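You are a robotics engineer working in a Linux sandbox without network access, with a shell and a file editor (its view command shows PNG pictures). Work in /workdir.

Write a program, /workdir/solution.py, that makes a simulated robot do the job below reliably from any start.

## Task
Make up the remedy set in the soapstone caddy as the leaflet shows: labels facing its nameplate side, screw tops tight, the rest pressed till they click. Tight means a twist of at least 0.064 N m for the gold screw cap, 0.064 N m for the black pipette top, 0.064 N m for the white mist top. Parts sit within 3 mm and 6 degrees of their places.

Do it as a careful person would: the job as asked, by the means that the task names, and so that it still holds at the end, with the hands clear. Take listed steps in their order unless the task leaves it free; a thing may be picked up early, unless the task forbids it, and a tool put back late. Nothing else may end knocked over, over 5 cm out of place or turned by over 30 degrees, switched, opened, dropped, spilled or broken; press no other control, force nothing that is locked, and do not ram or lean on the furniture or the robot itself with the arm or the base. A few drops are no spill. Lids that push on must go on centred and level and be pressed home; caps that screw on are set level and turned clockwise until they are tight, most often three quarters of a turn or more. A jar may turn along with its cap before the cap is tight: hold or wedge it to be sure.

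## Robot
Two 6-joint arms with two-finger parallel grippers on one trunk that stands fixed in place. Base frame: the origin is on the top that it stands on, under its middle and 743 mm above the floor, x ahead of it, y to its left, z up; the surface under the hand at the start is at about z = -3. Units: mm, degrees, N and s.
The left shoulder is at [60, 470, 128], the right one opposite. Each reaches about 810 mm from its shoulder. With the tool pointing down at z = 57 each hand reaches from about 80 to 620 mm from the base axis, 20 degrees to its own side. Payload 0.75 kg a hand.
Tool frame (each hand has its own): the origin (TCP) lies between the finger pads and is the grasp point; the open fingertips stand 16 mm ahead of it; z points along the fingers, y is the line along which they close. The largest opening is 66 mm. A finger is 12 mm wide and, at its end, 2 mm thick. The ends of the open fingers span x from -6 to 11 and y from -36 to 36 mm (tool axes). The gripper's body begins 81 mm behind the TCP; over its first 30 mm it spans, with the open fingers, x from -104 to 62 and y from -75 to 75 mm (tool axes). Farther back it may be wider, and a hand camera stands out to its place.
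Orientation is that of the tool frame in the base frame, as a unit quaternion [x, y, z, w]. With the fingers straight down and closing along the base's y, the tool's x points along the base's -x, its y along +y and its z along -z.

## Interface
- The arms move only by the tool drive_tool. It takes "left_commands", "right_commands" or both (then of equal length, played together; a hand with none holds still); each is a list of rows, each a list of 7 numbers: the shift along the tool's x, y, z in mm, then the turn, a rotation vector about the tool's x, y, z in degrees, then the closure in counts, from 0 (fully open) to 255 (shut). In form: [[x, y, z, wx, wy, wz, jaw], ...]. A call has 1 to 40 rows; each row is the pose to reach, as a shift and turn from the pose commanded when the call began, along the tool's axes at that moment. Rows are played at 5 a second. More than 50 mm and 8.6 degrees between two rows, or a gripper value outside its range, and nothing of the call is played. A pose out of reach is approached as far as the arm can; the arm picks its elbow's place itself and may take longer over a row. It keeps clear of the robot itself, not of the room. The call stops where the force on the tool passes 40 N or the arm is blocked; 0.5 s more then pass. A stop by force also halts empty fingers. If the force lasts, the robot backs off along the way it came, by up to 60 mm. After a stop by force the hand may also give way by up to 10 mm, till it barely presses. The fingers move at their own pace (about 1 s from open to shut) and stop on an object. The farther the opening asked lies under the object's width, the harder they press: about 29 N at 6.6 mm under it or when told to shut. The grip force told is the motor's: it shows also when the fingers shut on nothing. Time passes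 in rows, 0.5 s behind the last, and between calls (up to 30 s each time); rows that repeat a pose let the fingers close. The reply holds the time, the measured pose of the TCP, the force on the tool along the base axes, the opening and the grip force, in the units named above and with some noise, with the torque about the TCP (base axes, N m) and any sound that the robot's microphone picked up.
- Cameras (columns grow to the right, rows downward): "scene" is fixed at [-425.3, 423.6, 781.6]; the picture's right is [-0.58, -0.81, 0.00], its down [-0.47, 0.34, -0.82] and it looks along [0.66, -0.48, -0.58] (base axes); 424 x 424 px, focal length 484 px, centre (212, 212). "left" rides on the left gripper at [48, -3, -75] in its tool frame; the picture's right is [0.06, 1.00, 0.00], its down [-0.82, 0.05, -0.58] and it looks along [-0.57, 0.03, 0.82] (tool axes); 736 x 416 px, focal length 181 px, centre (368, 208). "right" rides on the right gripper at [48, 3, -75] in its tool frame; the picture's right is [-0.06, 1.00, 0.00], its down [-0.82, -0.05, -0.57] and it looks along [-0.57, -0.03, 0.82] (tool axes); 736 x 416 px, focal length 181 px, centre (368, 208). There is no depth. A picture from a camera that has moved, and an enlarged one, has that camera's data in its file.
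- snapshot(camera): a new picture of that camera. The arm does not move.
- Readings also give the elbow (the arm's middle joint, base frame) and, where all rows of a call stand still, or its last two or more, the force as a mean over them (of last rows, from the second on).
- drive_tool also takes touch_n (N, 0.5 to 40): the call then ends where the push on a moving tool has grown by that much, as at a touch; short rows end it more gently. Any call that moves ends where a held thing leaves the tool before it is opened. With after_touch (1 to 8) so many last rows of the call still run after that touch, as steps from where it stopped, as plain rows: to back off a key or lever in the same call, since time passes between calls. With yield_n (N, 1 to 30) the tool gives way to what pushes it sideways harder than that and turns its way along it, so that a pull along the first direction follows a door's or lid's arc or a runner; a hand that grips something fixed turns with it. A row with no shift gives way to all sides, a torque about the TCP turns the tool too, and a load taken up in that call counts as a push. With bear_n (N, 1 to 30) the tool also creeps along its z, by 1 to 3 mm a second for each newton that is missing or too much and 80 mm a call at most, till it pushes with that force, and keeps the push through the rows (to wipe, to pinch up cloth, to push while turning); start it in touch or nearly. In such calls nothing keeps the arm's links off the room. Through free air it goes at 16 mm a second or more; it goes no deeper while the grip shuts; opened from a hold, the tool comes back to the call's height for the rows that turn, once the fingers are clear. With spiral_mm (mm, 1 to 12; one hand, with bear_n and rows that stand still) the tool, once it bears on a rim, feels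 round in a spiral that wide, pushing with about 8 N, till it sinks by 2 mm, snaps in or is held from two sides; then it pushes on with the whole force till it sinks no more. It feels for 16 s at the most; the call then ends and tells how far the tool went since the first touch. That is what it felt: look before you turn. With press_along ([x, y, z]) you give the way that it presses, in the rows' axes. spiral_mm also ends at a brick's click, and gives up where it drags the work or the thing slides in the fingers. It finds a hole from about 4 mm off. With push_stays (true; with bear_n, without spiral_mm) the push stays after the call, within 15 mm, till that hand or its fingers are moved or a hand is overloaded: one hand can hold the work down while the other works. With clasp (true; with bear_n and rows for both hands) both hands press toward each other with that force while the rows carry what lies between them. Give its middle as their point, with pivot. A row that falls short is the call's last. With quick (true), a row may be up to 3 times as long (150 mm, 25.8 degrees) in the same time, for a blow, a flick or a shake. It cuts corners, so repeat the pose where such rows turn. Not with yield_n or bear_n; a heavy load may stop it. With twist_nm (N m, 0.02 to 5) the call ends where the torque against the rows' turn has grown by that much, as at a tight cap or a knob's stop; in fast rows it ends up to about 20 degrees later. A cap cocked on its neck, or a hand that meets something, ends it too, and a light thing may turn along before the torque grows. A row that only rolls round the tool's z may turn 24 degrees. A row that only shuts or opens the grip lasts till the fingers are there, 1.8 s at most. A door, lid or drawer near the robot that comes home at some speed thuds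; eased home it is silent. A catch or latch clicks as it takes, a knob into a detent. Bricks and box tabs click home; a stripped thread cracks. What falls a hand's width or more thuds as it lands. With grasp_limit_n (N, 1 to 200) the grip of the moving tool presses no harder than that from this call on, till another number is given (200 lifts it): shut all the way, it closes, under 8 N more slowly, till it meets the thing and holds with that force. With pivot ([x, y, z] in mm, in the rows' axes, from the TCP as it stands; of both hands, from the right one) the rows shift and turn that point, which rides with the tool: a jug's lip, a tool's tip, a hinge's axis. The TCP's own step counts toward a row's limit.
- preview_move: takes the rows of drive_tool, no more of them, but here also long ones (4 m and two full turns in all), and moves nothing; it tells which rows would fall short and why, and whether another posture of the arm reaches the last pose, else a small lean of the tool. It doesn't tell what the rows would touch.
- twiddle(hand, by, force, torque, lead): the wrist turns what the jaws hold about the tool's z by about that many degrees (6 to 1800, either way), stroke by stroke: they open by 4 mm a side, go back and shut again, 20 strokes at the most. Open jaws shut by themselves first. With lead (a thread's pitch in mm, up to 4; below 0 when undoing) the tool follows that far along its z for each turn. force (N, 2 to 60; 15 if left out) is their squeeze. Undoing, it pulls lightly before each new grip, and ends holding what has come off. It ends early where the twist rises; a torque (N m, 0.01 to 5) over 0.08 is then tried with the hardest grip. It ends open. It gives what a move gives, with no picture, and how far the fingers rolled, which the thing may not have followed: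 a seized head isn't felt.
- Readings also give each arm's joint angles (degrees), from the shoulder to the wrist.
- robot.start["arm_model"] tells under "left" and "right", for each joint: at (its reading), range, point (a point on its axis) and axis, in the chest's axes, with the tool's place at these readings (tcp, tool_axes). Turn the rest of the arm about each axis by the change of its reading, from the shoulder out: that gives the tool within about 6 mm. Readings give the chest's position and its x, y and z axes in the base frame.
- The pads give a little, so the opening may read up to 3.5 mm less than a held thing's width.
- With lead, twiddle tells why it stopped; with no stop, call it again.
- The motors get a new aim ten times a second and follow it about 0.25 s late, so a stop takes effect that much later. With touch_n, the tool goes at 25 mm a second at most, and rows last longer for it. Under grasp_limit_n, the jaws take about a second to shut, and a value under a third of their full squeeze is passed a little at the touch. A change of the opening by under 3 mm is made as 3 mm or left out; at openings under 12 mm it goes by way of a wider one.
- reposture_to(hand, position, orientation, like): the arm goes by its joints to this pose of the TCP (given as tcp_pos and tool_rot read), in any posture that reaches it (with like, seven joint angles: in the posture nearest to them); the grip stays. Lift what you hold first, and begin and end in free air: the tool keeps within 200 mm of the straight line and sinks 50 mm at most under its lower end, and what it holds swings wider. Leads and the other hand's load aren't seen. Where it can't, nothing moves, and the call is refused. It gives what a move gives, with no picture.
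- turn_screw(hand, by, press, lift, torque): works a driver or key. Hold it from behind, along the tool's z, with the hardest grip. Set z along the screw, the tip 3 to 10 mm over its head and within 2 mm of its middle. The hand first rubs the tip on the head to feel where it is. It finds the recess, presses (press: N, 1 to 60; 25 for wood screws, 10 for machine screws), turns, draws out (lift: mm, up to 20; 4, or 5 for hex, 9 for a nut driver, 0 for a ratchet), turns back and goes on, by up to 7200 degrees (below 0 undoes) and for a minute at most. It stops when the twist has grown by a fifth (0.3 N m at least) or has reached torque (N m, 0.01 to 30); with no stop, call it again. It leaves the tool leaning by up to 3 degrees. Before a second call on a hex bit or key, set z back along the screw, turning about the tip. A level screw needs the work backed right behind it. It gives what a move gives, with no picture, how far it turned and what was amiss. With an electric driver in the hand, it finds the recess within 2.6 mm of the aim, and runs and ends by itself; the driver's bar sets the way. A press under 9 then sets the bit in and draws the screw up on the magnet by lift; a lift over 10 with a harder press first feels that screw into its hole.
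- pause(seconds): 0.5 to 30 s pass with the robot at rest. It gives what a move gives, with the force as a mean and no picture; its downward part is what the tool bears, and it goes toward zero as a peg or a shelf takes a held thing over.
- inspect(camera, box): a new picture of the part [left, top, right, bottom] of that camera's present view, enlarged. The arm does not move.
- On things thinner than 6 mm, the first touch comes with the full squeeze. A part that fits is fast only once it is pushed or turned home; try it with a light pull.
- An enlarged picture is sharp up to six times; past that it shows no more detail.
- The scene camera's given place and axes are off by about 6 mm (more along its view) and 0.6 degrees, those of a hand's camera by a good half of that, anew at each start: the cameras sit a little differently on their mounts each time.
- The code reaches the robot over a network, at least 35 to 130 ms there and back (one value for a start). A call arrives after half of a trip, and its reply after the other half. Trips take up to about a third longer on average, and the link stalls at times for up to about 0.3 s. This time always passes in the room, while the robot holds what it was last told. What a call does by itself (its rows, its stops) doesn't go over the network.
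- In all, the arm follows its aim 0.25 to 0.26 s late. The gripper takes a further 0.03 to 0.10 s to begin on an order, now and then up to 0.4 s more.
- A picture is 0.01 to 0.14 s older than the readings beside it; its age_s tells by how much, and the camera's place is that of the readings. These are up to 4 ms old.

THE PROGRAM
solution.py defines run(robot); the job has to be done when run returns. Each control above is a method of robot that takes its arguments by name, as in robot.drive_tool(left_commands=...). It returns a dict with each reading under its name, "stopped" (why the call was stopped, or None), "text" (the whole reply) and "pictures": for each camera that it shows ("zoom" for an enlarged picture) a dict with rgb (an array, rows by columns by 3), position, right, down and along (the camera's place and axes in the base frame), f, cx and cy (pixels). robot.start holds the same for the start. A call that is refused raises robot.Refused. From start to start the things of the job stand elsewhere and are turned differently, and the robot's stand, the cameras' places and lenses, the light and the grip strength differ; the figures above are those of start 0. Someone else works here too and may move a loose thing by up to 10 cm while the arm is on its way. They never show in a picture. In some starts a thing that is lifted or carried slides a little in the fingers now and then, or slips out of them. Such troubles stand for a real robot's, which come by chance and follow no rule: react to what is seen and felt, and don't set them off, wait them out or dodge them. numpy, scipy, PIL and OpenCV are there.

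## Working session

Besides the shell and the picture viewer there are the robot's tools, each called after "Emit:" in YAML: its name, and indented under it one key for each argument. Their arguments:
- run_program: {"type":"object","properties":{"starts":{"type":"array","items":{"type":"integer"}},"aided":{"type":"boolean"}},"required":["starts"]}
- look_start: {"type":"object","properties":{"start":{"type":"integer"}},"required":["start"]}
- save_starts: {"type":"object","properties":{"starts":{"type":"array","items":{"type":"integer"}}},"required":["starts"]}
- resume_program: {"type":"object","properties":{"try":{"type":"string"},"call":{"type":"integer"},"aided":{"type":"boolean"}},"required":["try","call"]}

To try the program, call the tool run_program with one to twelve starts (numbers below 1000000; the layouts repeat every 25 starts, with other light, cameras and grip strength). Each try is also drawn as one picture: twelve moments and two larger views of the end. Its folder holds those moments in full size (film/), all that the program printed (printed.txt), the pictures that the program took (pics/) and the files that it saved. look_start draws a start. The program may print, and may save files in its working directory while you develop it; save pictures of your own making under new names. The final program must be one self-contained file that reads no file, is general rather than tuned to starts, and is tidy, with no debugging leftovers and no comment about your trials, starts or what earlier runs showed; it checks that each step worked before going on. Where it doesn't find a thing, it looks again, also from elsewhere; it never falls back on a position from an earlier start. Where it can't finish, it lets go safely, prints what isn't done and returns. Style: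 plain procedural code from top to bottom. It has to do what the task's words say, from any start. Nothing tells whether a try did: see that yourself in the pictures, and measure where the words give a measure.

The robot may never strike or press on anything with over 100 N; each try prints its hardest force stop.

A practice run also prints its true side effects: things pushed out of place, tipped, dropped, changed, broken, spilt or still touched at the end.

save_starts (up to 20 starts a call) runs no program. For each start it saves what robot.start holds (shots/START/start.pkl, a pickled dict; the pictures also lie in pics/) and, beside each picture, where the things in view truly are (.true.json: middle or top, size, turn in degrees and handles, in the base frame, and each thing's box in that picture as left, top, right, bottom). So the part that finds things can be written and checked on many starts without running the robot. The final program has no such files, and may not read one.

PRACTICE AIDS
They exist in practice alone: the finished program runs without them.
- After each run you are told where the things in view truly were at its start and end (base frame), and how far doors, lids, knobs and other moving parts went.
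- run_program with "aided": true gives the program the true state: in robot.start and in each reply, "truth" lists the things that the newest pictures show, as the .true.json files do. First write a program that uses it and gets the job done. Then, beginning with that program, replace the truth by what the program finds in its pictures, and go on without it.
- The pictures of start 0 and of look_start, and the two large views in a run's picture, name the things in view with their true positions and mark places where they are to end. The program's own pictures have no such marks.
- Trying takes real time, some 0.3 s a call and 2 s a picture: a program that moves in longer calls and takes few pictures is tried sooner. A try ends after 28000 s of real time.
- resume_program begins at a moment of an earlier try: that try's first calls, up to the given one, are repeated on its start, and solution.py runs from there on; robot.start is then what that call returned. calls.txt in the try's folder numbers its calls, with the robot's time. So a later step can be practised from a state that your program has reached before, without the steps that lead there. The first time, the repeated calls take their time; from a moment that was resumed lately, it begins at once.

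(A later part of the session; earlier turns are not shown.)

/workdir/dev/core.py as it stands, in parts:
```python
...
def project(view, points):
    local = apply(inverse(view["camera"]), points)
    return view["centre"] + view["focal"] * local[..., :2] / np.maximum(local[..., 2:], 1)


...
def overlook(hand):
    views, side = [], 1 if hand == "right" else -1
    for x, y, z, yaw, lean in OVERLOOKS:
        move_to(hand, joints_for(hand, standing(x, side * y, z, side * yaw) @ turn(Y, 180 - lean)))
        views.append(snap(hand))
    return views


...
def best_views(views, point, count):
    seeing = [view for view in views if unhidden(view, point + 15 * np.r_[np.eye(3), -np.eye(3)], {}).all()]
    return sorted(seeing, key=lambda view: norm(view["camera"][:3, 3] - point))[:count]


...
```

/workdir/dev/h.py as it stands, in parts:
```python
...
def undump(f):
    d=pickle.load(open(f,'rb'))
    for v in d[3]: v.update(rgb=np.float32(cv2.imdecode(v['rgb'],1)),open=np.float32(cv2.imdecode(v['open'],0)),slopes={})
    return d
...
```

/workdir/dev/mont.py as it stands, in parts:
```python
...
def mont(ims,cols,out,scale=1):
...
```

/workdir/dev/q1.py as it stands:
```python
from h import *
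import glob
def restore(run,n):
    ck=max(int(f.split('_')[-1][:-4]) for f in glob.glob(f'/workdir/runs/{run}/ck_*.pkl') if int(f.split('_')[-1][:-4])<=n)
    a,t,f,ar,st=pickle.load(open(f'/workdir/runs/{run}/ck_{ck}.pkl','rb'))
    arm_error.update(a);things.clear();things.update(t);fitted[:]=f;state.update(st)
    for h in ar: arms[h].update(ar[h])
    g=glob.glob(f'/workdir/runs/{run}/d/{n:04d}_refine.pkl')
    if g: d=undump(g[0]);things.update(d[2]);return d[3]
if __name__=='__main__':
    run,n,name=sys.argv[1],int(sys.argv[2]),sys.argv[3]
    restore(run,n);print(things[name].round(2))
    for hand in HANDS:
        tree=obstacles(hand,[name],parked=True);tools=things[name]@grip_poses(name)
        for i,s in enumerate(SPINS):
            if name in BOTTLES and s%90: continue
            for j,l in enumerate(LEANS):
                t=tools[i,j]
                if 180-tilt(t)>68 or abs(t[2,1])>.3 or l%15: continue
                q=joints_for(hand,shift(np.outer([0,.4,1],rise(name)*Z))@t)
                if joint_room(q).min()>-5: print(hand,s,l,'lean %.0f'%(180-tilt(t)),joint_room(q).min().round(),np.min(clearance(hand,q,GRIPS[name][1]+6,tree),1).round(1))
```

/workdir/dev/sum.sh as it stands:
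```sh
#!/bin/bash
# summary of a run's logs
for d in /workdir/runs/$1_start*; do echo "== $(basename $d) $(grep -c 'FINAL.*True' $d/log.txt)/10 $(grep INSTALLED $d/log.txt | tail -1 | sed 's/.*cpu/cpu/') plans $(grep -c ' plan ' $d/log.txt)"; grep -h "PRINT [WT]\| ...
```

Emit:
run_program:
  starts: [113,115,117,118,119,120,122,123,124,139]
  aided: true

```text
start 113: the program ran to its end; ended at 1660 s after 1173 calls; force stops 0; side effects: none; picture: runs/037_start113/film.png
truly, at the start (base frame, mm): soapstone caddy middle [345.0, -132.0, 15.0], turned -92.0 degrees; blue square bottle middle [403.0, 255.0, 40.0], turned -92.0 degrees; green square bottle middle [370.0, 36.0, 13.0], turned -151.0 degrees; red square bottle middle [432.0, 88.0, 40.0], turned 14.0 degrees; open balm tin middle [321.0, 188.0, 18.0], turned -92.0 degrees; roller ball insert middle [239.0, -542.0, 6.0], turned 49.0 degrees; gold screw cap middle [290.0, -539.0, 10.0], turned 109.0 degrees; black pipette top middle [247.0, -144.0, 11.0], turned 56.0 degrees; white mist top middle [360.0, -391.0, 57.0], turned -93.0 degrees; red dust cap middle [431.0, -442.0, 11.0], turned -48.0 degrees; orange tin lid middle [132.0, -190.0, 4.0], turned -127.0 degrees; yellow t-shirt middle [363.0, 436.0, 33.0], its own corners (two of the hem, then the upper outer ends) [[302.0, 437.0, 0.0], [359.0, 439.0, 0.0], [391.0, 341.0, -1.0], [323.0, 508.0, -1.0]], the middle of its top edge [445.0, 417.0, 0.0], 19% lying open; purple cloth middle [582.0, 284.0, 16.0], its own corners [[614.0, 321.0, 1.0], [647.0, 197.0, -1.0], [571.0, 308.0, 38.0], [546.0, 386.0, -1.0]], 27% lying open; cap holder middle [318.0, -388.0, 29.0], turned -93.0 degrees; bottle board middle [361.0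, 187.0, 2.0], turned -92.0 degrees; leaflet middle [589.0, -146.0, 131.0], turned -104.0 degrees
truly, at the end (base frame, mm): soapstone caddy middle [345.0, -132.0, 15.0], turned -92.0 degrees; blue square bottle middle [349.0, -37.0, 43.0], turned -95.0 degrees; green square bottle middle [347.0, -96.0, 43.0], turned -95.0 degrees; red square bottle middle [344.0, -156.0, 43.0], turned -94.0 degrees; open balm tin middle [342.0, -224.0, 38.0], turned -39.0 degrees; gold screw cap middle [349.0, -37.0, 79.0], turned -8.0 degrees; black pipette top middle [347.0, -96.0, 61.0], turned 0.0 degrees; white mist top middle [344.0, -156.0, 59.0], turned -160.0 degrees; red dust cap middle [344.0, -156.0, 93.0], turned -90.0 degrees; orange tin lid middle [342.0, -224.0, 47.0], turned -48.0 degrees; yellow t-shirt middle [363.0, 436.0, 33.0], its own corners (two of the hem, then the upper outer ends) [[302.0, 437.0, 0.0], [359.0, 439.0, 0.0], [391.0, 341.0, -1.0], [323.0, 508.0, -1.0]], the middle of its top edge [445.0, 417.0, 0.0], 19% lying open; cap holder middle [318.0, -388.0, 29.0], turned -93.0 degrees; bottle board middle [361.0, 187.0, 2.0], turned -92.0 degrees; purple cloth middle [582.0, 284.0, 16.0], its own corners [[614.0, 321.0, 1.0], [647.0, 197.0, -1.0], [571.0, 308.0, 38.0], [546.0, 386.0, -1.0]], 27% lying open

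start 115: the program ran to its end; ended at 1479 s after 1084 calls; force stops 0; side effects: none; picture: runs/037_start115/film.png
truly, at the start (base frame, mm): soapstone caddy middle [334.0, -113.0, 14.0], turned -94.0 degrees; blue square bottle middle [378.0, 237.0, 38.0], turned -92.0 degrees; green square bottle middle [289.0, 233.0, 38.0], turned -30.0 degrees; red square bottle middle [528.0, 145.0, 30.0], turned -127.0 degrees; open balm tin middle [295.0, 171.0, 17.0], turned -92.0 degrees; roller ball insert middle [329.0, -449.0, 12.0], turned 89.0 degrees; gold screw cap middle [162.0, -296.0, 9.0], turned 145.0 degrees; black pipette top middle [315.0, -559.0, 13.0], turned -60.0 degrees; white mist top middle [369.0, -390.0, 56.0], turned -95.0 degrees; red dust cap middle [429.0, -117.0, 10.0], turned 109.0 degrees; orange tin lid middle [146.0, -186.0, 3.0], turned -117.0 degrees; bottle board middle [335.0, 169.0, 1.0], turned -92.0 degrees; leaflet middle [584.0, -124.0, 129.0], turned -90.0 degrees; cap holder middle [327.0, -386.0, 28.0], turned -95.0 degrees; purple cloth middle [565.0, 286.0, 15.0], its own corners [[596.0, 324.0, -1.0], [632.0, 200.0, -3.0], [554.0, 311.0, 37.0], [527.0, 387.0, -3.0]], 27% lying open; yellow t-shirt middle [343.0, 434.0, 31.0], its own corners (two of the hem, then the upper outer ends) [[282.0, 434.0, -2.0], [340.0, 437.0, -2.0], [374.0, 340.0, -2.0], [303.0, 506.0, -2.0]], the middle of its top edge [426.0, 417.0, -2.0], 19% lying open
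truly, at the end (base frame, mm): soapstone caddy middle [334.0, -113.0, 14.0], turned -94.0 degrees; blue square bottle middle [341.0, -18.0, 41.0], turned -96.0 degrees; green square bottle middle [337.0, -77.0, 41.0], turned -96.0 degrees; red square bottle middle [332.0, -137.0, 41.0], turned -96.0 degrees; open balm tin middle [328.0, -205.0, 37.0], turned 115.0 degrees; gold screw cap middle [341.0, -18.0, 78.0], turned 114.0 degrees; black pipette top middle [337.0, -77.0, 60.0], turned 9.0 degrees; white mist top middle [332.0, -137.0, 58.0], turned -25.0 degrees; red dust cap middle [332.0, -137.0, 91.0], turned 135.0 degrees; orange tin lid middle [328.0, -205.0, 46.0], turned 117.0 degrees; yellow t-shirt middle [343.0, 434.0, 31.0], its own corners (two of the hem, then the upper outer ends) [[282.0, 434.0, -2.0], [340.0, 437.0, -2.0], [374.0, 340.0, -2.0], [303.0, 506.0, -2.0]], the middle of its top edge [426.0, 417.0, -2.0], 19% lying open; cap holder middle [327.0, -386.0, 28.0], turned -95.0 degrees; bottle board middle [335.0, 169.0, 1.0], turned -92.0 degrees; purple cloth middle [565.0, 286.0, 15.0], its own corners [[596.0, 324.0, -1.0], [632.0, 200.0, -3.0], [554.0, 311.0, 37.0], [527.0, 387.0, -3.0]], 27% lying open

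start 117: the program ran to its end; ended at 1893 s after 1308 calls; force stops 0; side effects: none; picture: runs/037_start117/film.png
truly, at the start (base frame, mm): soapstone caddy middle [326.0, -92.0, 9.0], turned -93.0 degrees; blue square bottle middle [373.0, 275.0, 33.0], turned -95.0 degrees; green square bottle middle [426.0, 64.0, 25.0], turned -113.0 degrees; red square bottle middle [487.0, 200.0, 25.0], turned -121.0 degrees; open balm tin middle [287.0, 213.0, 12.0], turned -95.0 degrees; roller ball insert middle [243.0, -178.0, 0.0], turned 24.0 degrees; gold screw cap middle [238.0, -507.0, 4.0], turned -126.0 degrees; black pipette top middle [188.0, -406.0, 9.0], turned 55.0 degrees; white mist top middle [338.0, -352.0, 51.0], turned -93.0 degrees; red dust cap middle [487.0, -335.0, 5.0], turned 172.0 degrees; orange tin lid middle [221.0, -247.0, 3.0], turned -76.0 degrees; cap holder middle [297.0, -350.0, 23.0], turned -93.0 degrees; bottle board middle [327.0, 209.0, -4.0], turned -95.0 degrees; leaflet middle [574.0, -71.0, 125.0], turned -97.0 degrees; purple cloth middle [558.0, 323.0, 10.0], its own corners [[590.0, 360.0, -6.0], [623.0, 236.0, -7.0], [548.0, 347.0, 32.0], [522.0, 424.0, -8.0]], 27% lying open
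truly, at the end (base frame, mm): soapstone caddy middle [325.0, -92.0, 9.0], turned -93.0 degrees; blue square bottle middle [331.0, 4.0, 36.0], turned -96.0 degrees; green square bottle middle [327.0, -56.0, 36.0], turned -96.0 degrees; red square bottle middle [324.0, -116.0, 36.0], turned -95.0 degrees; open balm tin middle [320.0, -184.0, 32.0], turned 117.0 degrees; roller ball insert middle [331.0, 4.0, 73.0], turned 146.0 degrees; gold screw cap middle [331.0, 4.0, 73.0], turned -124.0 degrees; black pipette top middle [327.0, -56.0, 55.0], turned -21.0 degrees; white mist top middle [324.0, -116.0, 53.0], turned 134.0 degrees; red dust cap middle [324.0, -116.0, 86.0], turned -139.0 degrees; orange tin lid middle [320.0, -184.0, 41.0], turned 42.0 degrees; yellow t-shirt middle [338.0, 474.0, 26.0], its own corners (two of the hem, then the upper outer ends) [[277.0, 475.0, -6.0], [335.0, 477.0, -7.0], [367.0, 379.0, -7.0], [299.0, 547.0, -7.0]], the middle of its top edge [421.0, 455.0, -7.0], 19% lying open; cap holder middle [296.0, -350.0, 23.0], turned -93.0 degrees; bottle board middle [327.0, 209.0, -4.0], turned -95.0 degrees; purple cloth middle [558.0, 323.0, 10.0], its own corners [[590.0, 360.0, -6.0], [623.0, 236.0, -7.0], [548.0, 347.0, 32.0], [522.0, 424.0, -8.0]], 27% lying open

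start 118: the program ran to its end; ended at 1628 s after 1191 calls; force stops 0; side effects: none; picture: runs/037_start118/film.png
truly, at the start (base frame, mm): soapstone caddy middle [323.0, -68.0, 12.0], turned -86.0 degrees; blue square bottle middle [340.0, 292.0, 36.0], turned -85.0 degrees; green square bottle middle [428.0, 80.0, 10.0], turned 53.0 degrees; red square bottle middle [212.0, -108.0, 28.0], turned -168.0 degrees; open balm tin middle [267.0, 215.0, 15.0], turned -85.0 degrees; roller ball insert middle [499.0, -392.0, 2.0], turned 167.0 degrees; gold screw cap middle [442.0, -480.0, 7.0], turned -107.0 degrees; black pipette top middle [487.0, -448.0, 7.0], turned 74.0 degrees; white mist top middle [405.0, -349.0, 54.0], turned -86.0 degrees; red dust cap middle [179.0, -282.0, 8.0], turned -112.0 degrees; orange tin lid middle [279.0, -266.0, 7.0], turned 106.0 degrees; cap holder middle [363.0, -352.0, 26.0], turned -86.0 degrees; leaflet middle [569.0, -17.0, 127.0], turned -81.0 degrees; bottle board middle [307.0, 219.0, -1.0], turned -85.0 degrees; purple cloth middle [520.0, 364.0, 12.0], its own corners [[546.0, 406.0, -3.0], [597.0, 288.0, -5.0], [507.0, 387.0, 35.0], [470.0, 460.0, -5.0]], 27% lying open
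truly, at the end (base frame, mm): soapstone caddy middle [323.0, -68.0, 12.0], turned -86.0 degrees; blue square bottle middle [317.0, 28.0, 39.0], turned -89.0 degrees; green square bottle middle [321.0, -32.0, 39.0], turned -89.0 degrees; red square bottle middle [325.0, -92.0, 39.0], turned -88.0 degrees; open balm tin middle [329.0, -161.0, 35.0], turned -136.0 degrees; roller ball insert middle [317.0, 28.0, 76.0], turned 158.0 degrees; gold screw cap middle [317.0, 28.0, 76.0], turned 27.0 degrees; black pipette top middle [321.0, -32.0, 58.0], turned 18.0 degrees; white mist top middle [325.0, -92.0, 55.0], turned -65.0 degrees; red dust cap middle [325.0, -92.0, 89.0], turned 123.0 degrees; orange tin lid middle [329.0, -161.0, 44.0], turned 88.0 degrees; yellow t-shirt middle [282.0, 483.0, 29.0], its own corners (two of the hem, then the upper outer ends) [[221.0, 475.0, -4.0], [278.0, 486.0, -4.0], [324.0, 393.0, -4.0], [232.0, 549.0, -4.0]], the middle of its top edge [366.0, 476.0, -4.0], 19% lying open; cap holder middle [362.0, -352.0, 26.0], turned -86.0 degrees; bottle board middle [307.0, 219.0, -1.0], turned -85.0 degrees; purple cloth middle [520.0, 364.0, 12.0], its own corners [[546.0, 406.0, -3.0], [597.0, 288.0, -5.0], [507.0, 387.0, 35.0], [470.0, 460.0, -5.0]], 27% lying open

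start 119: the program ran to its end; ended at 2613 s after 2066 calls; force stops 0; side effects: none; picture: runs/037_start119/film.png
truly, at the start (base frame, mm): soapstone caddy middle [273.0, -87.0, 10.0], turned -98.0 degrees; blue square bottle middle [350.0, 290.0, 35.0], turned -87.0 degrees; green square bottle middle [262.0, 317.0, 35.0], turned 130.0 degrees; red square bottle middle [390.0, 58.0, 27.0], turned -137.0 degrees; open balm tin middle [273.0, 217.0, 13.0], turned -87.0 degrees; roller ball insert middle [370.0, -158.0, 1.0], turned -62.0 degrees; gold screw cap middle [69.0, -248.0, 6.0], turned -66.0 degrees; black pipette top middle [315.0, -486.0, 10.0], turned -15.0 degrees; white mist top middle [326.0, -350.0, 52.0], turned -93.0 degrees; red dust cap middle [160.0, -375.0, 6.0], turned -110.0 degrees; orange tin lid middle [56.0, -339.0, -1.0], turned -110.0 degrees; leaflet middle [536.0, -108.0, 126.0], turned -91.0 degrees; bottle board middle [313.0, 219.0, -3.0], turned -87.0 degrees; cap holder middle [284.0, -348.0, 24.0], turned -93.0 degrees
truly, at the end (base frame, mm): soapstone caddy middle [273.0, -88.0, 10.0], turned -98.0 degrees; blue square bottle middle [287.0, 7.0, 38.0], turned -101.0 degrees; green square bottle middle [278.0, -52.0, 38.0], turned -101.0 degrees; red square bottle middle [270.0, -111.0, 38.0], turned -101.0 degrees; open balm tin middle [259.0, -179.0, 33.0], turned -172.0 degrees; roller ball insert middle [287.0, 7.0, 75.0], turned 177.0 degrees; gold screw cap middle [287.0, 7.0, 74.0], turned -15.0 degrees; black pipette top middle [278.0, -52.0, 57.0], turned 4.0 degrees; white mist top middle [270.0, -111.0, 54.0], turned 149.0 degrees; red dust cap middle [160.0, -375.0, 6.0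], turned -110.0 degrees; orange tin lid middle [259.0, -179.0, 43.0], turned 129.0 degrees; yellow t-shirt middle [320.0, 477.0, 28.0], its own corners (two of the hem, then the upper outer ends) [[259.0, 477.0, -5.0], [317.0, 480.0, -5.0], [350.0, 382.0, -6.0], [280.0, 549.0, -6.0]], the middle of its top edge [404.0, 459.0, -5.0], 19% lying open; cap holder middle [284.0, -348.0, 24.0], turned -93.0 degrees; bottle board middle [313.0, 219.0, -3.0], turned -87.0 degrees; purple cloth middle [541.0, 326.0, 11.0], its own corners [[572.0, 365.0, -4.0], [607.0, 240.0, -6.0], [530.0, 351.0, 34.0], [504.0, 428.0, -6.0]], 27% lying open

start 120: the program ran to its end; ended at 1938 s after 1385 calls; force stops 0; side effects: none; picture: runs/037_start120/film.png
truly, at the start (base frame, mm): soapstone caddy middle [313.0, -150.0, 11.0], turned -94.0 degrees; blue square bottle middle [369.0, 214.0, 35.0], turned -92.0 degrees; green square bottle middle [416.0, -35.0, 27.0], turned 64.0 degrees; red square bottle middle [417.0, 283.0, 27.0], turned 105.0 degrees; open balm tin middle [287.0, 147.0, 14.0], turned -92.0 degrees; gold screw cap middle [395.0, -215.0, 6.0], turned -111.0 degrees; black pipette top middle [427.0, -469.0, 11.0], turned 139.0 degrees; white mist top middle [351.0, -415.0, 53.0], turned -92.0 degrees; red dust cap middle [108.0, -155.0, 7.0], turned 139.0 degrees; orange tin lid middle [84.0, -258.0, 0.0], turned 0.0 degrees; yellow t-shirt middle [334.0, 411.0, 28.0], its own corners (two of the hem, then the upper outer ends) [[273.0, 410.0, -5.0], [330.0, 414.0, -5.0], [365.0, 316.0, -5.0], [293.0, 482.0, -5.0]], the middle of its top edge [416.0, 394.0, -5.0], 19% lying open; cap holder middle [309.0, -414.0, 25.0], turned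 -92.0 degrees; purple cloth middle [556.0, 264.0, 12.0], its own corners [[587.0, 302.0, -4.0], [624.0, 179.0, -6.0], [546.0, 288.0, 34.0], [518.0, 365.0, -6.0]], 27% lying open; leaflet middle [567.0, -111.0, 126.0], turned -94.0 degrees; bottle board middle [327.0, 146.0, -2.0], turned -92.0 degrees
truly, at the end (base frame, mm): soapstone caddy middle [313.0, -151.0, 11.0], turned -94.0 degrees; blue square bottle middle [319.0, -55.0, 38.0], turned -96.0 degrees; green square bottle middle [315.0, -115.0, 38.0], turned -96.0 degrees; red square bottle middle [311.0, -175.0, 38.0], turned -95.0 degrees; open balm tin middle [307.0, -243.0, 34.0], turned 1.0 degrees; gold screw cap middle [319.0, -55.0, 75.0], turned 9.0 degrees; black pipette top middle [315.0, -115.0, 57.0], turned 9.0 degrees; white mist top middle [311.0, -175.0, 55.0], turned 69.0 degrees; red dust cap middle [311.0, -175.0, 88.0], turned 33.0 degrees; orange tin lid middle [307.0, -243.0, 43.0], turned -2.0 degrees; yellow t-shirt middle [334.0, 411.0, 28.0], its own corners (two of the hem, then the upper outer ends) [[273.0, 410.0, -5.0], [330.0, 414.0, -5.0], [365.0, 316.0, -5.0], [293.0, 482.0, -5.0]], the middle of its top edge [416.0, 394.0, -5.0], 19% lying open; cap holder middle [308.0, -414.0, 25.0], turned -92.0 degrees; bottle board middle [327.0, 146.0, -2.0], turned -92.0 degrees; purple cloth middle [556.0, 264.0, 12.0], its own corners [[587.0, 302.0, -4.0], [624.0, 179.0, -6.0], [546.0, 288.0, 34.0], [518.0, 365.0, -6.0]], 27% lying open

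start 122: the program ran to its end; ended at 1539 s after 1147 calls; force stops 0; side effects: none; picture: runs/037_start122/film.png
truly, at the start (base frame, mm): soapstone caddy middle [302.0, -113.0, 8.0], turned -95.0 degrees; blue square bottle middle [379.0, 241.0, 32.0], turned -92.0 degrees; green square bottle middle [215.0, 259.0, 6.0], turned -175.0 degrees; red square bottle middle [400.0, -176.0, 24.0], turned 42.0 degrees; open balm tin middle [297.0, 173.0, 11.0], turned -92.0 degrees; roller ball insert middle [389.0, -384.0, -2.0], turned -121.0 degrees; gold screw cap middle [400.0, -336.0, 3.0], turned -157.0 degrees; black pipette top middle [364.0, -260.0, 3.0], turned 134.0 degrees; white mist top middle [318.0, -396.0, 50.0], turned -95.0 degrees; red dust cap middle [452.0, -448.0, 4.0], turned -136.0 degrees; orange tin lid middle [171.0, -167.0, -3.0], turned 32.0 degrees; cap holder middle [277.0, -392.0, 22.0], turned -95.0 degrees; bottle board middle [337.0, 172.0, -5.0], turned -92.0 degrees; leaflet middle [579.0, -140.0, 123.0], turned -101.0 degrees; purple cloth middle [564.0, 270.0, 9.0], its own corners [[597.0, 307.0, -7.0], [626.0, 181.0, -9.0], [555.0, 295.0, 31.0], [532.0, 373.0, -9.0]], 27% lying open
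truly, at the end (base frame, mm): soapstone caddy middle [302.0, -113.0, 8.0], turned -95.0 degrees; blue square bottle middle [311.0, -17.0, 35.0], turned -97.0 degrees; green square bottle middle [306.0, -77.0, 35.0], turned -98.0 degrees; red square bottle middle [300.0, -137.0, 35.0], turned -97.0 degrees; open balm tin middle [293.0, -205.0, 31.0], turned 46.0 degrees; roller ball insert middle [311.0, -17.0, 72.0], turned 176.0 degrees; gold screw cap middle [311.0, -17.0, 72.0], turned -100.0 degrees; black pipette top middle [306.0, -77.0, 54.0], turned -7.0 degrees; white mist top middle [300.0, -137.0, 51.0], turned 106.0 degrees; red dust cap middle [300.0, -137.0, 85.0], turned -150.0 degrees; orange tin lid middle [293.0, -205.0, 40.0], turned -10.0 degrees; yellow t-shirt middle [351.0, 430.0, 25.0], its own corners (two of the hem, then the upper outer ends) [[290.0, 433.0, -8.0], [347.0, 433.0, -8.0], [376.0, 334.0, -8.0], [314.0, 504.0, -8.0]], the middle of its top edge [432.0, 408.0, -8.0], 19% lying open; cap holder middle [276.0, -392.0, 22.0], turned -95.0 degrees; bottle board middle [337.0, 172.0, -5.0], turned -92.0 degrees; purple cloth middle [564.0, 270.0, 9.0], its own corners [[597.0, 307.0, -7.0], [626.0, 181.0, -9.0], [555.0, 295.0, 31.0], [532.0, 373.0, -9.0]], 27% lying open

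start 123: the program ran to its end; ended at 1428 s after 1093 calls; force stops 0; side effects: none; picture: runs/037_start123/film.png
truly, at the start (base frame, mm): soapstone caddy middle [299.0, -100.0, 14.0], turned -97.0 degrees; blue square bottle middle [340.0, 252.0, 39.0], turned -89.0 degrees; green square bottle middle [369.0, 195.0, 39.0], turned -89.0 degrees; red square bottle middle [158.0, -114.0, 31.0], turned 45.0 degrees; open balm tin middle [261.0, 181.0, 17.0], turned -89.0 degrees; roller ball insert middle [341.0, -518.0, 5.0], turned -67.0 degrees; gold screw cap middle [189.0, -204.0, 9.0], turned -6.0 degrees; black pipette top middle [360.0, -406.0, 14.0], turned -97.0 degrees; white mist top middle [315.0, -365.0, 56.0], turned -92.0 degrees; orange tin lid middle [389.0, -364.0, 3.0], turned -164.0 degrees; leaflet middle [519.0, -51.0, 130.0], turned -87.0 degrees; bottle board middle [301.0, 181.0, 1.0], turned -89.0 degrees; cap holder middle [273.0, -363.0, 28.0], turned -92.0 degrees; purple cloth middle [525.0, 313.0, 15.0], its own corners [[556.0, 352.0, -1.0], [591.0, 228.0, -2.0], [514.0, 338.0, 37.0], [487.0, 415.0, -2.0]], 27% lying open; yellow t-shirt middle [303.0, 461.0, 32.0], its own corners (two of the hem, then the upper outer ends) [[242.0, 461.0, -1.0], [299.0, 465.0, -2.0], [333.0, 367.0, -2.0], [262.0, 534.0, -2.0]], the middle of its top edge [385.0, 444.0, -1.0], 19% lying open
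truly, at the end (base frame, mm): soapstone caddy middle [299.0, -100.0, 14.0], turned -97.0 degrees; blue square bottle middle [311.0, -5.0, 42.0], turned -100.0 degrees; green square bottle middle [304.0, -64.0, 42.0], turned -99.0 degrees; red square bottle middle [296.0, -124.0, 42.0], turned -98.0 degrees; open balm tin middle [288.0, -191.0, 37.0], turned -80.0 degrees; gold screw cap middle [311.0, -5.0, 78.0], turned 1.0 degrees; black pipette top middle [304.0, -64.0, 60.0], turned 36.0 degrees; white mist top middle [296.0, -124.0, 58.0], turned 180.0 degrees; red dust cap middle [296.0, -124.0, 91.0], turned -161.0 degrees; orange tin lid middle [288.0, -191.0, 46.0], turned 150.0 degrees; yellow t-shirt middle [303.0, 461.0, 32.0], its own corners (two of the hem, then the upper outer ends) [[242.0, 461.0, -1.0], [299.0, 465.0, -2.0], [333.0, 367.0, -2.0], [262.0, 534.0, -2.0]], the middle of its top edge [385.0, 444.0, -1.0], 19% lying open; cap holder middle [271.0, -364.0, 28.0], turned -92.0 degrees; bottle board middle [301.0, 181.0, 1.0], turned -89.0 degrees; purple cloth middle [525.0, 313.0, 15.0], its own corners [[556.0, 352.0, -1.0], [591.0, 228.0, -2.0], [514.0, 338.0, 37.0], [487.0, 415.0, -2.0]], 27% lying open

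start 124: the program ran to its end; ended at 1557 s after 1098 calls; force stops 0; side effects: none; picture: runs/037_start124/film.png
truly, at the start (base frame, mm): soapstone caddy middle [300.0, -11.0, 14.0], turned -88.0 degrees; blue square bottle middle [320.0, 318.0, 39.0], turned -88.0 degrees; green square bottle middle [320.0, 188.0, 39.0], turned 7.0 degrees; red square bottle middle [388.0, 281.0, 33.0], turned -157.0 degrees; open balm tin middle [243.0, 245.0, 17.0], turned -88.0 degrees; roller ball insert middle [403.0, -240.0, 5.0], turned -1.0 degrees; gold screw cap middle [142.0, -193.0, 9.0], turned -31.0 degrees; black pipette top middle [293.0, -456.0, 10.0], turned 34.0 degrees; white mist top middle [348.0, -311.0, 56.0], turned -88.0 degrees; red dust cap middle [507.0, -244.0, 10.0], turned -103.0 degrees; orange tin lid middle [159.0, -61.0, 3.0], turned 24.0 degrees; leaflet middle [506.0, 12.0, 130.0], turned -88.0 degrees; bottle board middle [283.0, 247.0, 1.0], turned -88.0 degrees; cap holder middle [306.0, -313.0, 28.0], turned -88.0 degrees; purple cloth middle [504.0, 381.0, 15.0], its own corners [[532.0, 422.0, 0.0], [577.0, 301.0, -2.0], [491.0, 405.0, 38.0], [458.0, 479.0, -2.0]], 27% lying open
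truly, at the end (base frame, mm): soapstone caddy middle [300.0, -11.0, 14.0], turned -88.0 degrees; blue square bottle middle [297.0, 85.0, 42.0], turned -91.0 degrees; green square bottle middle [299.0, 25.0, 42.0], turned -90.0 degrees; red square bottle middle [301.0, -35.0, 42.0], turned -89.0 degrees; open balm tin middle [303.0, -103.0, 37.0], turned -3.0 degrees; roller ball insert middle [297.0, 85.0, 79.0], turned 163.0 degrees; gold screw cap middle [297.0, 85.0, 78.0], turned 105.0 degrees; black pipette top middle [299.0, 25.0, 61.0], turned -75.0 degrees; white mist top middle [301.0, -35.0, 58.0], turned 141.0 degrees; red dust cap middle [301.0, -35.0, 92.0], turned -156.0 degrees; orange tin lid middle [303.0, -103.0, 46.0], turned -7.0 degrees; yellow t-shirt middle [271.0, 512.0, 32.0], its own corners (two of the hem, then the upper outer ends) [[210.0, 507.0, -1.0], [267.0, 514.0, -1.0], [309.0, 420.0, -2.0], [225.0, 580.0, -2.0]], the middle of its top edge [355.0, 501.0, -1.0], 19% lying open; cap holder middle [306.0, -313.0, 28.0], turned -88.0 degrees; bottle board middle [283.0, 247.0, 1.0], turned -88.0 degrees; purple cloth middle [504.0, 381.0, 15.0], its own corners [[532.0, 422.0, 0.0], [577.0, 301.0, -2.0], [491.0, 405.0, 38.0], [458.0, 479.0, -2.0]], 27% lying open

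start 139: the program ran to its end; ended at 1528 s after 1165 calls; force stops 0; side effects: none; picture: runs/037_start139/film.png
truly, at the start (base frame, mm): soapstone caddy middle [308.0, -105.0, 15.0], turned -93.0 degrees; blue square bottle middle [415.0, 232.0, 40.0], turned -90.0 degrees; green square bottle middle [430.0, -11.0, 32.0], turned -105.0 degrees; red square bottle middle [255.0, 269.0, 13.0], turned 167.0 degrees; open balm tin middle [335.0, 162.0, 18.0], turned -90.0 degrees; roller ball insert middle [215.0, -383.0, 6.0], turned -123.0 degrees; gold screw cap middle [457.0, -378.0, 11.0], turned -141.0 degrees; black pipette top middle [352.0, -446.0, 31.0], turned 163.0 degrees; white mist top middle [351.0, -380.0, 57.0], turned -97.0 degrees; red dust cap middle [118.0, -184.0, 11.0], turned 27.0 degrees; orange tin lid middle [377.0, -552.0, 4.0], turned 154.0 degrees; yellow t-shirt middle [404.0, 445.0, 33.0], its own corners (two of the hem, then the upper outer ends) [[344.0, 449.0, 0.0], [401.0, 448.0, 0.0], [427.0, 348.0, -1.0], [369.0, 520.0, -1.0]], the middle of its top edge [485.0, 421.0, 0.0], 19% lying open; cap holder middle [309.0, -375.0, 29.0], turned -97.0 degrees; purple cloth middle [614.0, 279.0, 16.0], its own corners [[648.0, 315.0, 1.0], [673.0, 189.0, -1.0], [605.0, 305.0, 39.0], [584.0, 383.0, -1.0]], 27% lying open; bottle board middle [375.0, 162.0, 2.0], turned -90.0 degrees
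truly, at the end (base frame, mm): soapstone caddy middle [308.0, -105.0, 15.0], turned -93.0 degrees; blue square bottle middle [313.0, -9.0, 43.0], turned -95.0 degrees; green square bottle middle [310.0, -69.0, 43.0], turned -95.0 degrees; red square bottle middle [307.0, -129.0, 43.0], turned -94.0 degrees; open balm tin middle [303.0, -197.0, 38.0], turned -56.0 degrees; gold screw cap middle [313.0, -9.0, 79.0], turned 13.0 degrees; black pipette top middle [310.0, -69.0, 62.0], turned -2.0 degrees; white mist top middle [307.0, -129.0, 59.0], turned 137.0 degrees; red dust cap middle [307.0, -129.0, 93.0], turned -4.0 degrees; orange tin lid middle [303.0, -197.0, 48.0], turned 160.0 degrees; yellow t-shirt middle [404.0, 445.0, 33.0], its own corners (two of the hem, then the upper outer ends) [[344.0, 449.0, 0.0], [401.0, 448.0, 0.0], [427.0, 348.0, -1.0], [369.0, 520.0, -1.0]], the middle of its top edge [485.0, 421.0, 0.0], 19% lying open; cap holder middle [310.0, -375.0, 29.0], turned -97.0 degrees; bottle board middle [375.0, 162.0, 2.0], turned -90.0 degrees
```

```bash
cd /workdir; dev/sum.sh 037 8; grep "dust cap" runs/037_start119/log.txt | cut -c1-140 | head -14
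```

```text
== 037_start113 10/10 cpu 96 plans 15
337 PRINT With the tin: the tin is no longer where it was
1173 PRINT The remedy set is made up.
== 037_start115 10/10 cpu 76 plans 13
1084 PRINT The remedy set is made up.
== 037_start117 10/10 cpu 91 plans 15
305 PRINT With the tin: the tin is no longer where it was
798 PRINT With the pipette: the pipette does not go into its place
1308 PRINT The remedy set is made up.
== 037_start118 10/10 cpu 104 plans 14
289   reply drive_tool {'stopped': 'stopped in row 8 (right hand): the held thing left the tool; the commanded pose is now the measured one'}
289 PRINT With the red bottle: stopped in row 8 (right hand): the held thing left the tool; the commanded pose is now the measured one
1191 PRINT The remedy set is made up.
== 037_start119 9/10 cpu 182 plans 11
1008 PRINT With the dust cap: the dust cap is not to be seen
1082 PRINT With the dust cap: the dust cap is not to be seen
== 037_start120 10/10 cpu 99 plans 15
224   reply drive_tool {'stopped': 'stopped in row 8 (left hand): the held thing left the tool; the commanded pose is now the measured one'}
224 PRINT With the red bottle: stopped in row 8 (left hand): the held thing left the tool; the commanded pose is now the measured one
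468 PRINT With the red bottle: the red bottle does not go into its place
1385 PRINT The remedy set is made up.
== 037_start122 10/10 cpu 91 plans 13
1147 PRINT The remedy set is made up.
== 037_start123 10/10 cpu 80 plans 11
1093 PRINT The remedy set is made up.
== 037_start124 10/10 cpu 77 plans 12
142   reply drive_tool {'stopped': 'stopped in row 8 (left hand): the held thing left the tool; the commanded pose is now the measured one'}
142 PRINT With the blue bottle: stopped in row 8 (left hand): the held thing left the tool; the commanded pose is now the measured one
1098 PRINT The remedy set is made up.
== 037_start139 10/10 cpu 85 plans 13
310 PRINT With the tin: the tin is no longer where it was
1165 PRINT The remedy set is made up.
124   find dust cap [384.3 109.4   2.7] t80.5
928 CHECKPOINT dust cap
938   refine ['dust cap'] 0.13 [381.1 120.4   4.2] t70.4 true ([160.0, -375.0, 6.0], -110.0, 0)
950   find dust cap [463.6 102.9   9.2] t88.4
958   refine ['dust cap'] 0.17 [471.3  95.5   4.4] t99.7 true ([160.0, -375.0, 6.0], -110.0, 0)
1008   find dust cap None
1008 PRINT With the dust cap: the dust cap is not to be seen
1072   find dust cap [383.6 109.3   2.6] t78.4
1082   refine ['dust cap'] 0.16 [386.3 124.1  -2.1] t70.7 true ([160.0, -375.0, 6.0], -110.0, 0)
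1082 PRINT With the dust cap: the dust cap is not to be seen
1149   find dust cap [383.8 109.    3. ] t78.8
1159   refine ['dust cap'] 0.09 [379.4 120.3   4.6] t69.9 true ([160.0, -375.0, 6.0], -110.0, 0)
1159 PRINT With the dust cap: the dust cap is not to be seen
1226   find dust cap [356.1 167.6  20. ] t67.1
```

```bash
cd /workdir/dev; ls ../runs/037_start119/d | grep overlook | head -4; cat > /tmp/t2.py <<'EOF'
import sys; sys.path.insert(0,'/workdir/dev')
from q1 import *
restore('037_start119',928)
f=sorted(glob.glob('/workdir/runs/037_start119/d/*overlook.pkl'))[1]
V=undump(f)[3]
ims=[]
for v in best_views(V,np.array([160,-375,6.]),8):
    im=np.uint8(np.clip(v['rgb'][:,:,::-1]*1.5,0,255)).copy();u=project(v,np.array([160,-375,6.]));print(u,v['camera'][:3,3])
    cv2.circle(im,tuple(int(a) for a in u),30,(0,255,0),1);ims.append(im)
mont(ims[:2],2,'/workdir/v/a.jpg',.8)
EOF
python3 /tmp/t2.py; cd ..; awk '$1>=650 && $1<=850' runs/037_start117/log.txt | cut -c1-130 | grep -v "^.*pv" | head -90
```

```text
0098_overlook.pkl
0124_overlook.pkl
0982_overlook.pkl
1008_overlook.pkl
[445.01 114.85] [ 215.54 -443.87  324.  ]
[241.32 200.55] [ 205.   -253.74  328.  ]
[ 89.67 222.57] [105.65 -95.61 328.09]
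663   jaw 38.2 38.6 0.0 [326.4   6.5  81.6] t179.6
664 SCREW gold cap True 91 1 2 6 8 6 6 9 9 12 16 18 23 med 0.05
672   fit height_over_seat 0.57 [-0.5 -0.5 -0.1 -0.1  0.2 -0.1]
672   fit height_over_seat 0.58 [-0.8 -0.5 -0.2 -0.1 -0.1 -0.1]
672   fit height_over_seat 0.57 [ 0.1 -0.1 -1.6  0.1 -0.3  1.8]
672 SEAT gold cap -0.1 [ 0.1 -0.1 -0.1  0.1 -0.3  1.8] true (array([-96.1,  -0. ,  64. ]), -31.0, 0)
672 INSTALLED gold cap True cpu 69
672 CHECKPOINT pipette
682   refine ['pipette'] 0.56 [ 185.5 -405.1    8.9] t106.3 true ([188.0, -406.0, 9.0], 55.0, 107)
683 plan pipette right direct [324. -54.  56.] leans 41.0 65.0
686   fit approach 0.66 [-0.   0.2  0.1  0.1 -0.1 -0.1]
688   settle [ 0.32  0.42 -0.01] [-0.1 -0.3  0.1]
689   jaw 0 24.6 33.1 [ 196.  -389.7   12. ] t139.0
693   fit sight_caddy 0.57 [-0.6 -0.4 -0.5 -0.  -0.   0.1]
696   fit measure_hold 0.16 [-0.1  0.  -0.2  0.  -0.5 -0.1]
696   fit measure_hold 0.29 [  1.2   0.4   2.2   0.  -18.9  -0. ]
699   settle [-0.   -0.18  0.07] [ 0.   0.1 -0. ]
700   lower [ 0.7  0.   0.1  0.   0.  -0.4] [0.0, 2.2, 4.8]
701   fit measure_hold 0.24 [ 0.3 -0.1  0.3  0.1  0.  -0.1]
701   fit measure_hold 0.24 [ 0.3 -0.2  0.6  0.2 -1.5 -0.2]
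703   settle [0.27 0.15 0.55] [-0.1  0.  -0.1]
704   lower [ 1.7  1.   6.4  0.3 -0.6 -0. ] [-0.9, -0.2, 10.4]
706   lower [ 1.4  0.9  6.3  0.5 -0.4  0.3] [-1.9, -12.5, 5.7]
708   lower [ 1.6  1.1  6.8  0.6 -0.5  0. ] [-1.8, -12.0, 5.9]
712   settle [-0.19 -0.25  1.03] [-0.3 -0.   0.2]
713   lower [ 1.4  1.1  6.8  0.4 -0.6  0.2] [-1.5, 2.0, 11.0]
715   lower [ 0.8  1.9  6.8  0.6 -0.4  0.1] [-2.8, -10.8, 5.4]
717   lower [ 1.2  1.3  6.9  0.7 -0.6  0.5] [0.2, -1.6, 7.6]
719   settle [-0.16 -0.05  0.04] [ 0.1  0.1 -0.1]
720   lower [ 2.2  1.4  7.1  0.4 -0.8  0.2] [0.6, 3.2, 10.8]
722   lower [ 1.6  1.6  6.9  0.5 -0.6  0. ] [-1.9, -11.7, 4.6]
724   lower [ 2.   2.   6.9  0.4 -0.5  0.3] [-1.1, -13.0, 5.2]
739   settle [ 0.97 -0.26  0.24] [ 0.2  0.1 -0.2]
740   lower [ 2.8  0.4  6.7  0.5 -0.7 -0.1] [1.9, 1.1, 9.3]
742   lower [ 2.6  0.8  6.6  0.7 -0.6 -0.1] [-1.9, -12.0, 4.9]
744   lower [ 2.8  0.5  6.6  0.8 -0.5  0.1] [-0.9, -13.1, 4.6]
751   settle [ 0.28 -0.19  0.02] [ 0.1  0.1 -0. ]
752   lower [ 1.7  0.7  6.9  0.4 -0.7  0.3] [0.7, 1.1, 10.2]
754   lower [ 1.5  2.4  6.6  0.7 -0.6  0.1] [-1.8, -11.0, 6.2]
756   lower [ 1.1  2.3  6.4  0.4 -0.6  0.2] [-2.4, -11.4, 4.7]
758   settle [ 0.25 -0.28 -0.16] [ 0.   0.  -0.2]
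759   lower [ 0.5  1.9  6.9  0.5 -0.8  0.1] [0.4, 1.6, 9.9]
761   lower [ 1.6  0.6  6.8  0.6 -0.7 -0. ] [-2.9, -11.6, 5.8]
763   lower [ 1.2  1.4  7.1  0.5 -0.5  0.2] [-2.0, -13.0, 4.8]
766   settle [ 0.18 -0.25  0.56] [ 0.2  0.  -0.1]
767   lower [ 2.4  1.1  7.4  0.8 -0.9  0.2] [0.8, 2.0, 10.3]
769   lower [ 2.8  1.   7.   0.4 -0.7  0.2] [-0.8, -12.2, 5.2]
771   lower [ 3.7  0.3  6.9  0.6 -0.7  0.2] [-0.2, -11.7, 4.5]
786   settle [ 0.58 -0.25  0.26] [ 0.1 -0.2 -0.2]
787   lower [ 3.1  0.7  6.9  0.2 -0.7  0.3] [1.1, 1.4, 10.2]
789   lower [ 2.5  1.4  6.6  0.7 -0.8  0.3] [3.2, 2.8, 10.1]
791   lower [ 2.4  1.4  6.6  0.3 -0.6  0.3] [-0.6, -11.9, 5.2]
793   settle [-0.05 -0.16 -0.37] [ 0.1  0.  -0.1]
794   lower [ 1.2  0.8  6.9  0.4 -0.6  0.2] [0.3, 2.4, 10.4]
796   lower [ 1.4  1.6  6.6  0.5 -0.6  0.3] [-2.2, -10.1, 5.8]
798   lower [ 1.2  1.2  6.6  0.6 -0.6  0.3] [0.2, -6.4, 6.1]
798 PRINT With the pipette: the pipette does not go into its place
802   lower [ 0.7  0.8  2.1  0.2 -0.2  0.1] [1.1, 2.4, 17.7]
803   jaw 37 36.5 0.1 [ 196.8 -388.9   12.8] t139.3
817   fit find_caddy 0.56 [ 0.  -0.1 -0.1  0.1 -0.   0. ]
826   refine ['pipette'] 0.57 [ 185.4 -399.6    4.5] t89.7 true ([188.0, -400.0, 4.0], 149.0, 90)
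827 plan pipette right direct [323. -55.  56.] leans 40.0 50.0
830   fit approach 0.67 [-0.   0.   0.1 -0.3  0.2  0. ]
832   settle [0.31 0.44 0.48] [ 0.   0.  -0.2]
833   jaw 0 24.1 33.0 [ 194.8 -383.8   11.1] t139.9
837   fit sight_caddy 0.61 [ 0.1 -0.1  0.3  0.  -0.1 -0. ]
840   fit measure_hold 0.43 [ 0.1  0.1  0.5  0.2 -1.  -0.3]
840   fit measure_hold 0.48 [-0.8  0.1  1.9  0.2 -2.  -0.3]
845   settle [ 0.19 -0.16  0.48] [-0.1 -0.1 -0.2]
846   lower [ 0.5  0.   0.2 -0.  -0.1 -0.1] [0.9, 2.3, 5.7]
847   fit measure_hold 0.50 [-0.2  0.   0.1  0.1 -0.8 -0.1]
847   fit measure_hold 0.52 [-0.4  0.   0.4  0.1 -1.1 -0.1]
```

View /workdir/v/a.jpg

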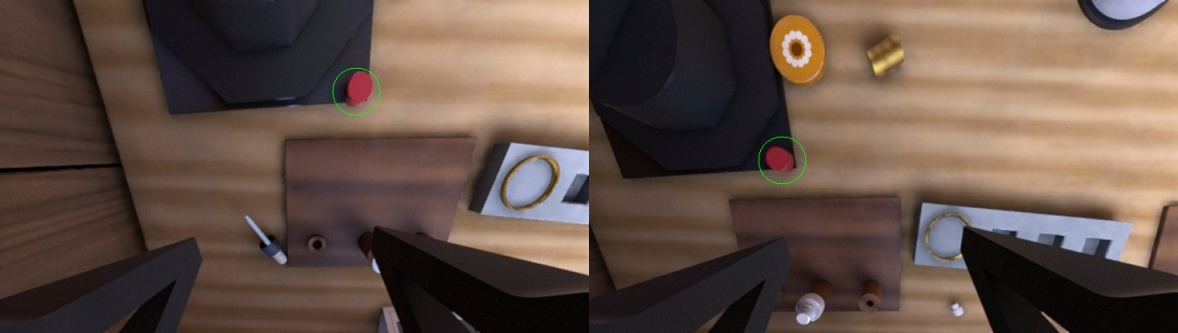

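```bash
cd /workdir; awk '$1>=205 && $1<=530' runs/037_start120/log.txt | cut -c1-130 | grep -v "^.*pv" | awk '/lower/{n++; if(n>8 && n<27 && n%3) next} {print}' | head -80
```

```text
206   fit height_over_seat 0.59 [ 1.6  0.   0.3 -0.2  0.2 -0.1]
206   fit height_over_seat 0.59 [ 0.1 -0.2  0.7 -0.   0.1 -0.1]
206   fit height_over_seat 0.56 [-0.6 -0.1 -1.8  0.   0.6 -2.2]
206 SEAT green bottle -0.3 [-0.6 -0.1 -0.3  0.   0.6 -2.2] true (array([-35.1,  -0.4,  27. ]), 0.0, 0)
206 INSTALLED green bottle True cpu 52
206 CHECKPOINT red bottle
216   refine ['red bottle'] 0.63 [417.3 283.   26.5] t0.1 true ([417.0, 283.0, 27.0], 105.0, 0)
217 plan red bottle left stage [155.  15.  -8.] leans 0.0 0.0
220   fit approach 0.58 [ 1.   0.3 -0.3  0.   0.1  0.1]
222   settle [-0.33 -0.25  0.35] [-0.  -0.   0.1]
223   jaw 0 29.3 32.7 [416.9 285.1  40.8] t179.8
224   reply drive_tool {'stopped': 'stopped in row 8 (left hand): the held thing left the tool; the commanded pose is now the meas
224 PRINT With the red bottle: stopped in row 8 (left hand): the held thing left the tool; the commanded pose is now the measured 
241   fit find_caddy 0.55 [ 0.1  0.1  0.1 -0.1 -0.3  0. ]
251   refine ['red bottle'] 0.63 [421.1 277.9  26.6] t0.2 true ([421.0, 277.0, 27.0], 110.0, 0)
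252 plan red bottle left stage [155.  15.  -8.] leans 0.0 0.0
255   fit approach 0.60 [ 0.8 -0.2 -0.4 -0.1  0.   0.5]
257   settle [ 0.45 -0.12  0.13] [ 0.   0.1 -0.2]
258   jaw 0 29.1 32.6 [424.5 278.8  40.5] t179.5
262   lower [-0.3  0.1  1.6  0.  -0.1 -0.2] [1.7, -6.5, 12.5]
263   jaw 44 44.1 0.1 [151.8  17.2  39.2] t179.7
272   refine ['red bottle'] 0.64 [154.1  15.4  25.8] t0.2 true ([156.0, 13.0, 27.0], -120.0, 0)
273 plan red bottle right direct [ 309. -174.    3.] leans 0.0 0.0
278   fit approach 0.63 [ 0.9  0.5 -0.2 -0.1  0.3 -0.1]
280   settle [ 0.44  0.27 -0.31] [ 0.  -0.1 -0.1]
281   jaw 0 29.1 33.4 [157.   18.3  39.8] t179.9
285   fit sight_caddy 0.46 [ 0.8  0.5  0.1 -0.1 -0.1  0. ]
288   fit measure_hold 0.22 [-0.9 -0.3 -0.3 -0.3  0.4  0.1]
288   fit measure_hold 0.20 [-3.8  0.2 12.   0.8  1.1  0.4]
303   settle [-0.91  2.38  1.24] [ 0.  -0.3  0.3]
304   lower [-0.3  4.   7.5  0.9 -0.6  0.1] [1.7, 5.1, 15.7]
306   lower [-0.2  4.4  7.2  1.2 -0.7  0.4] [0.0, 3.5, 11.8]
308   lower [ 0.3  4.7  7.   1.2 -0.5  0.3] [-1.3, 3.2, 9.8]
323   settle [-2.03  2.1   1.04] [-0.1 -0.4  0.4]
324   lower [-1.2  4.   7.2  0.9 -0.3  0.1] [-1.2, 5.7, 16.1]
326   lower [-1.3  3.9  7.1  1.1 -0.4  0.3] [-7.3, -4.4, 11.2]
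328   lower [-1.5  4.7  6.7  1.4 -0.5  0.2] [-2.5, 3.1, 10.5]
343   settle [-0.59  1.44  0.57] [ 0.2 -0.2 -0. ]
344   lower [-0.   3.3  6.2  1.  -0.5 -0. ] [0.1, 4.6, 15.4]
346   lower [-0.3  3.2  6.   0.9 -0.5  0.2] [-1.0, 3.7, 10.0]
363   settle [0.74 1.13 1.95] [ 0.3 -0.3  0.1]
366   lower [ 1.6  4.3  6.5  1.1 -0.8 -0.3] [3.2, 6.0, 14.6]
383   settle [-0.52  2.87  1.48] [ 0.5 -0.1  0.1]
386   lower [ 0.1  4.3  6.7  1.1 -0.6  0.2] [1.4, 5.9, 10.2]
403   settle [-1.16  0.74 -0.03] [-0.4 -0.3  0.1]
406   lower [-1.8  3.2  5.2  0.8 -0.3  0.3] [-1.8, 4.2, 9.3]
423   settle [1.05 1.22 1.44] [ 0.2 -0.3  0. ]
426   lower [ 0.9  2.2  5.6  0.8 -0.8  0.2] [0.6, 1.4, 7.7]
443   settle [0.6  2.31 1.56] [ 0.4 -0.2  0.1]
446   lower [ 0.8  3.8  7.7  1.2 -0.7  0.2] [1.0, 4.9, 12.1]
463   settle [-2.27  2.97  0.88] [-0.9 -1.4  0.8]
466   lower [-1.9  3.9  6.1  0.9 -0.3  0.3] [0.3, 6.4, 17.6]
468   lower [-2.   3.8  6.1  1.  -0.3  0.3] [-5.1, 0.9, 10.1]
468 PRINT With the red bottle: the red bottle does not go into its place
472   lower [ 0.2  2.3 14.4  0.9 -0.4 -0.1] [1.7, 7.4, 24.0]
473   jaw 44 44.3 0.0 [156.4  17.4  44.2] t179.6
487   fit find_caddy 0.52 [ 0.1  0.1  0.1 -0.  -0.2  0. ]
497   refine ['red bottle'] 0.65 [152.2  11.9  26.2] t0.3 true ([154.0, 10.0, 27.0], -120.0, 0)
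498 plan red bottle right direct [ 309. -174.    3.] leans 0.0 0.0
503   fit approach 0.57 [ 0.7  0.9 -0.4 -0.   0.4 -0.2]
505   settle [ 0.03 -0.54 -0.49] [ 0.1 -0.2 -0. ]
506   jaw 0 29.3 32.8 [154.2  13.4  40.5] t179.8
510   fit sight_caddy 0.44 [ 0.5  0.7  0.5 -0.  -0.1  0. ]
513   fit measure_hold 0.50 [ 0.6 -0.5 -0.5 -0.2  0.5  0. ]
513   fit measure_hold 0.39 [ 5.3 -0.8 -2.2  0.1  3.4 -0.5]
528   settle [-0.69 -0.7  -0.84] [-0.3  0.1 -0.3]
529   lower [-0.   0.3 -0.2  0.   0.1  0.1] [1.5, 3.5, 5.6]
530   lower [-0.1  0.5  1.7  0.   0.2  0.1] [2.4, 2.7, 10.1]
```

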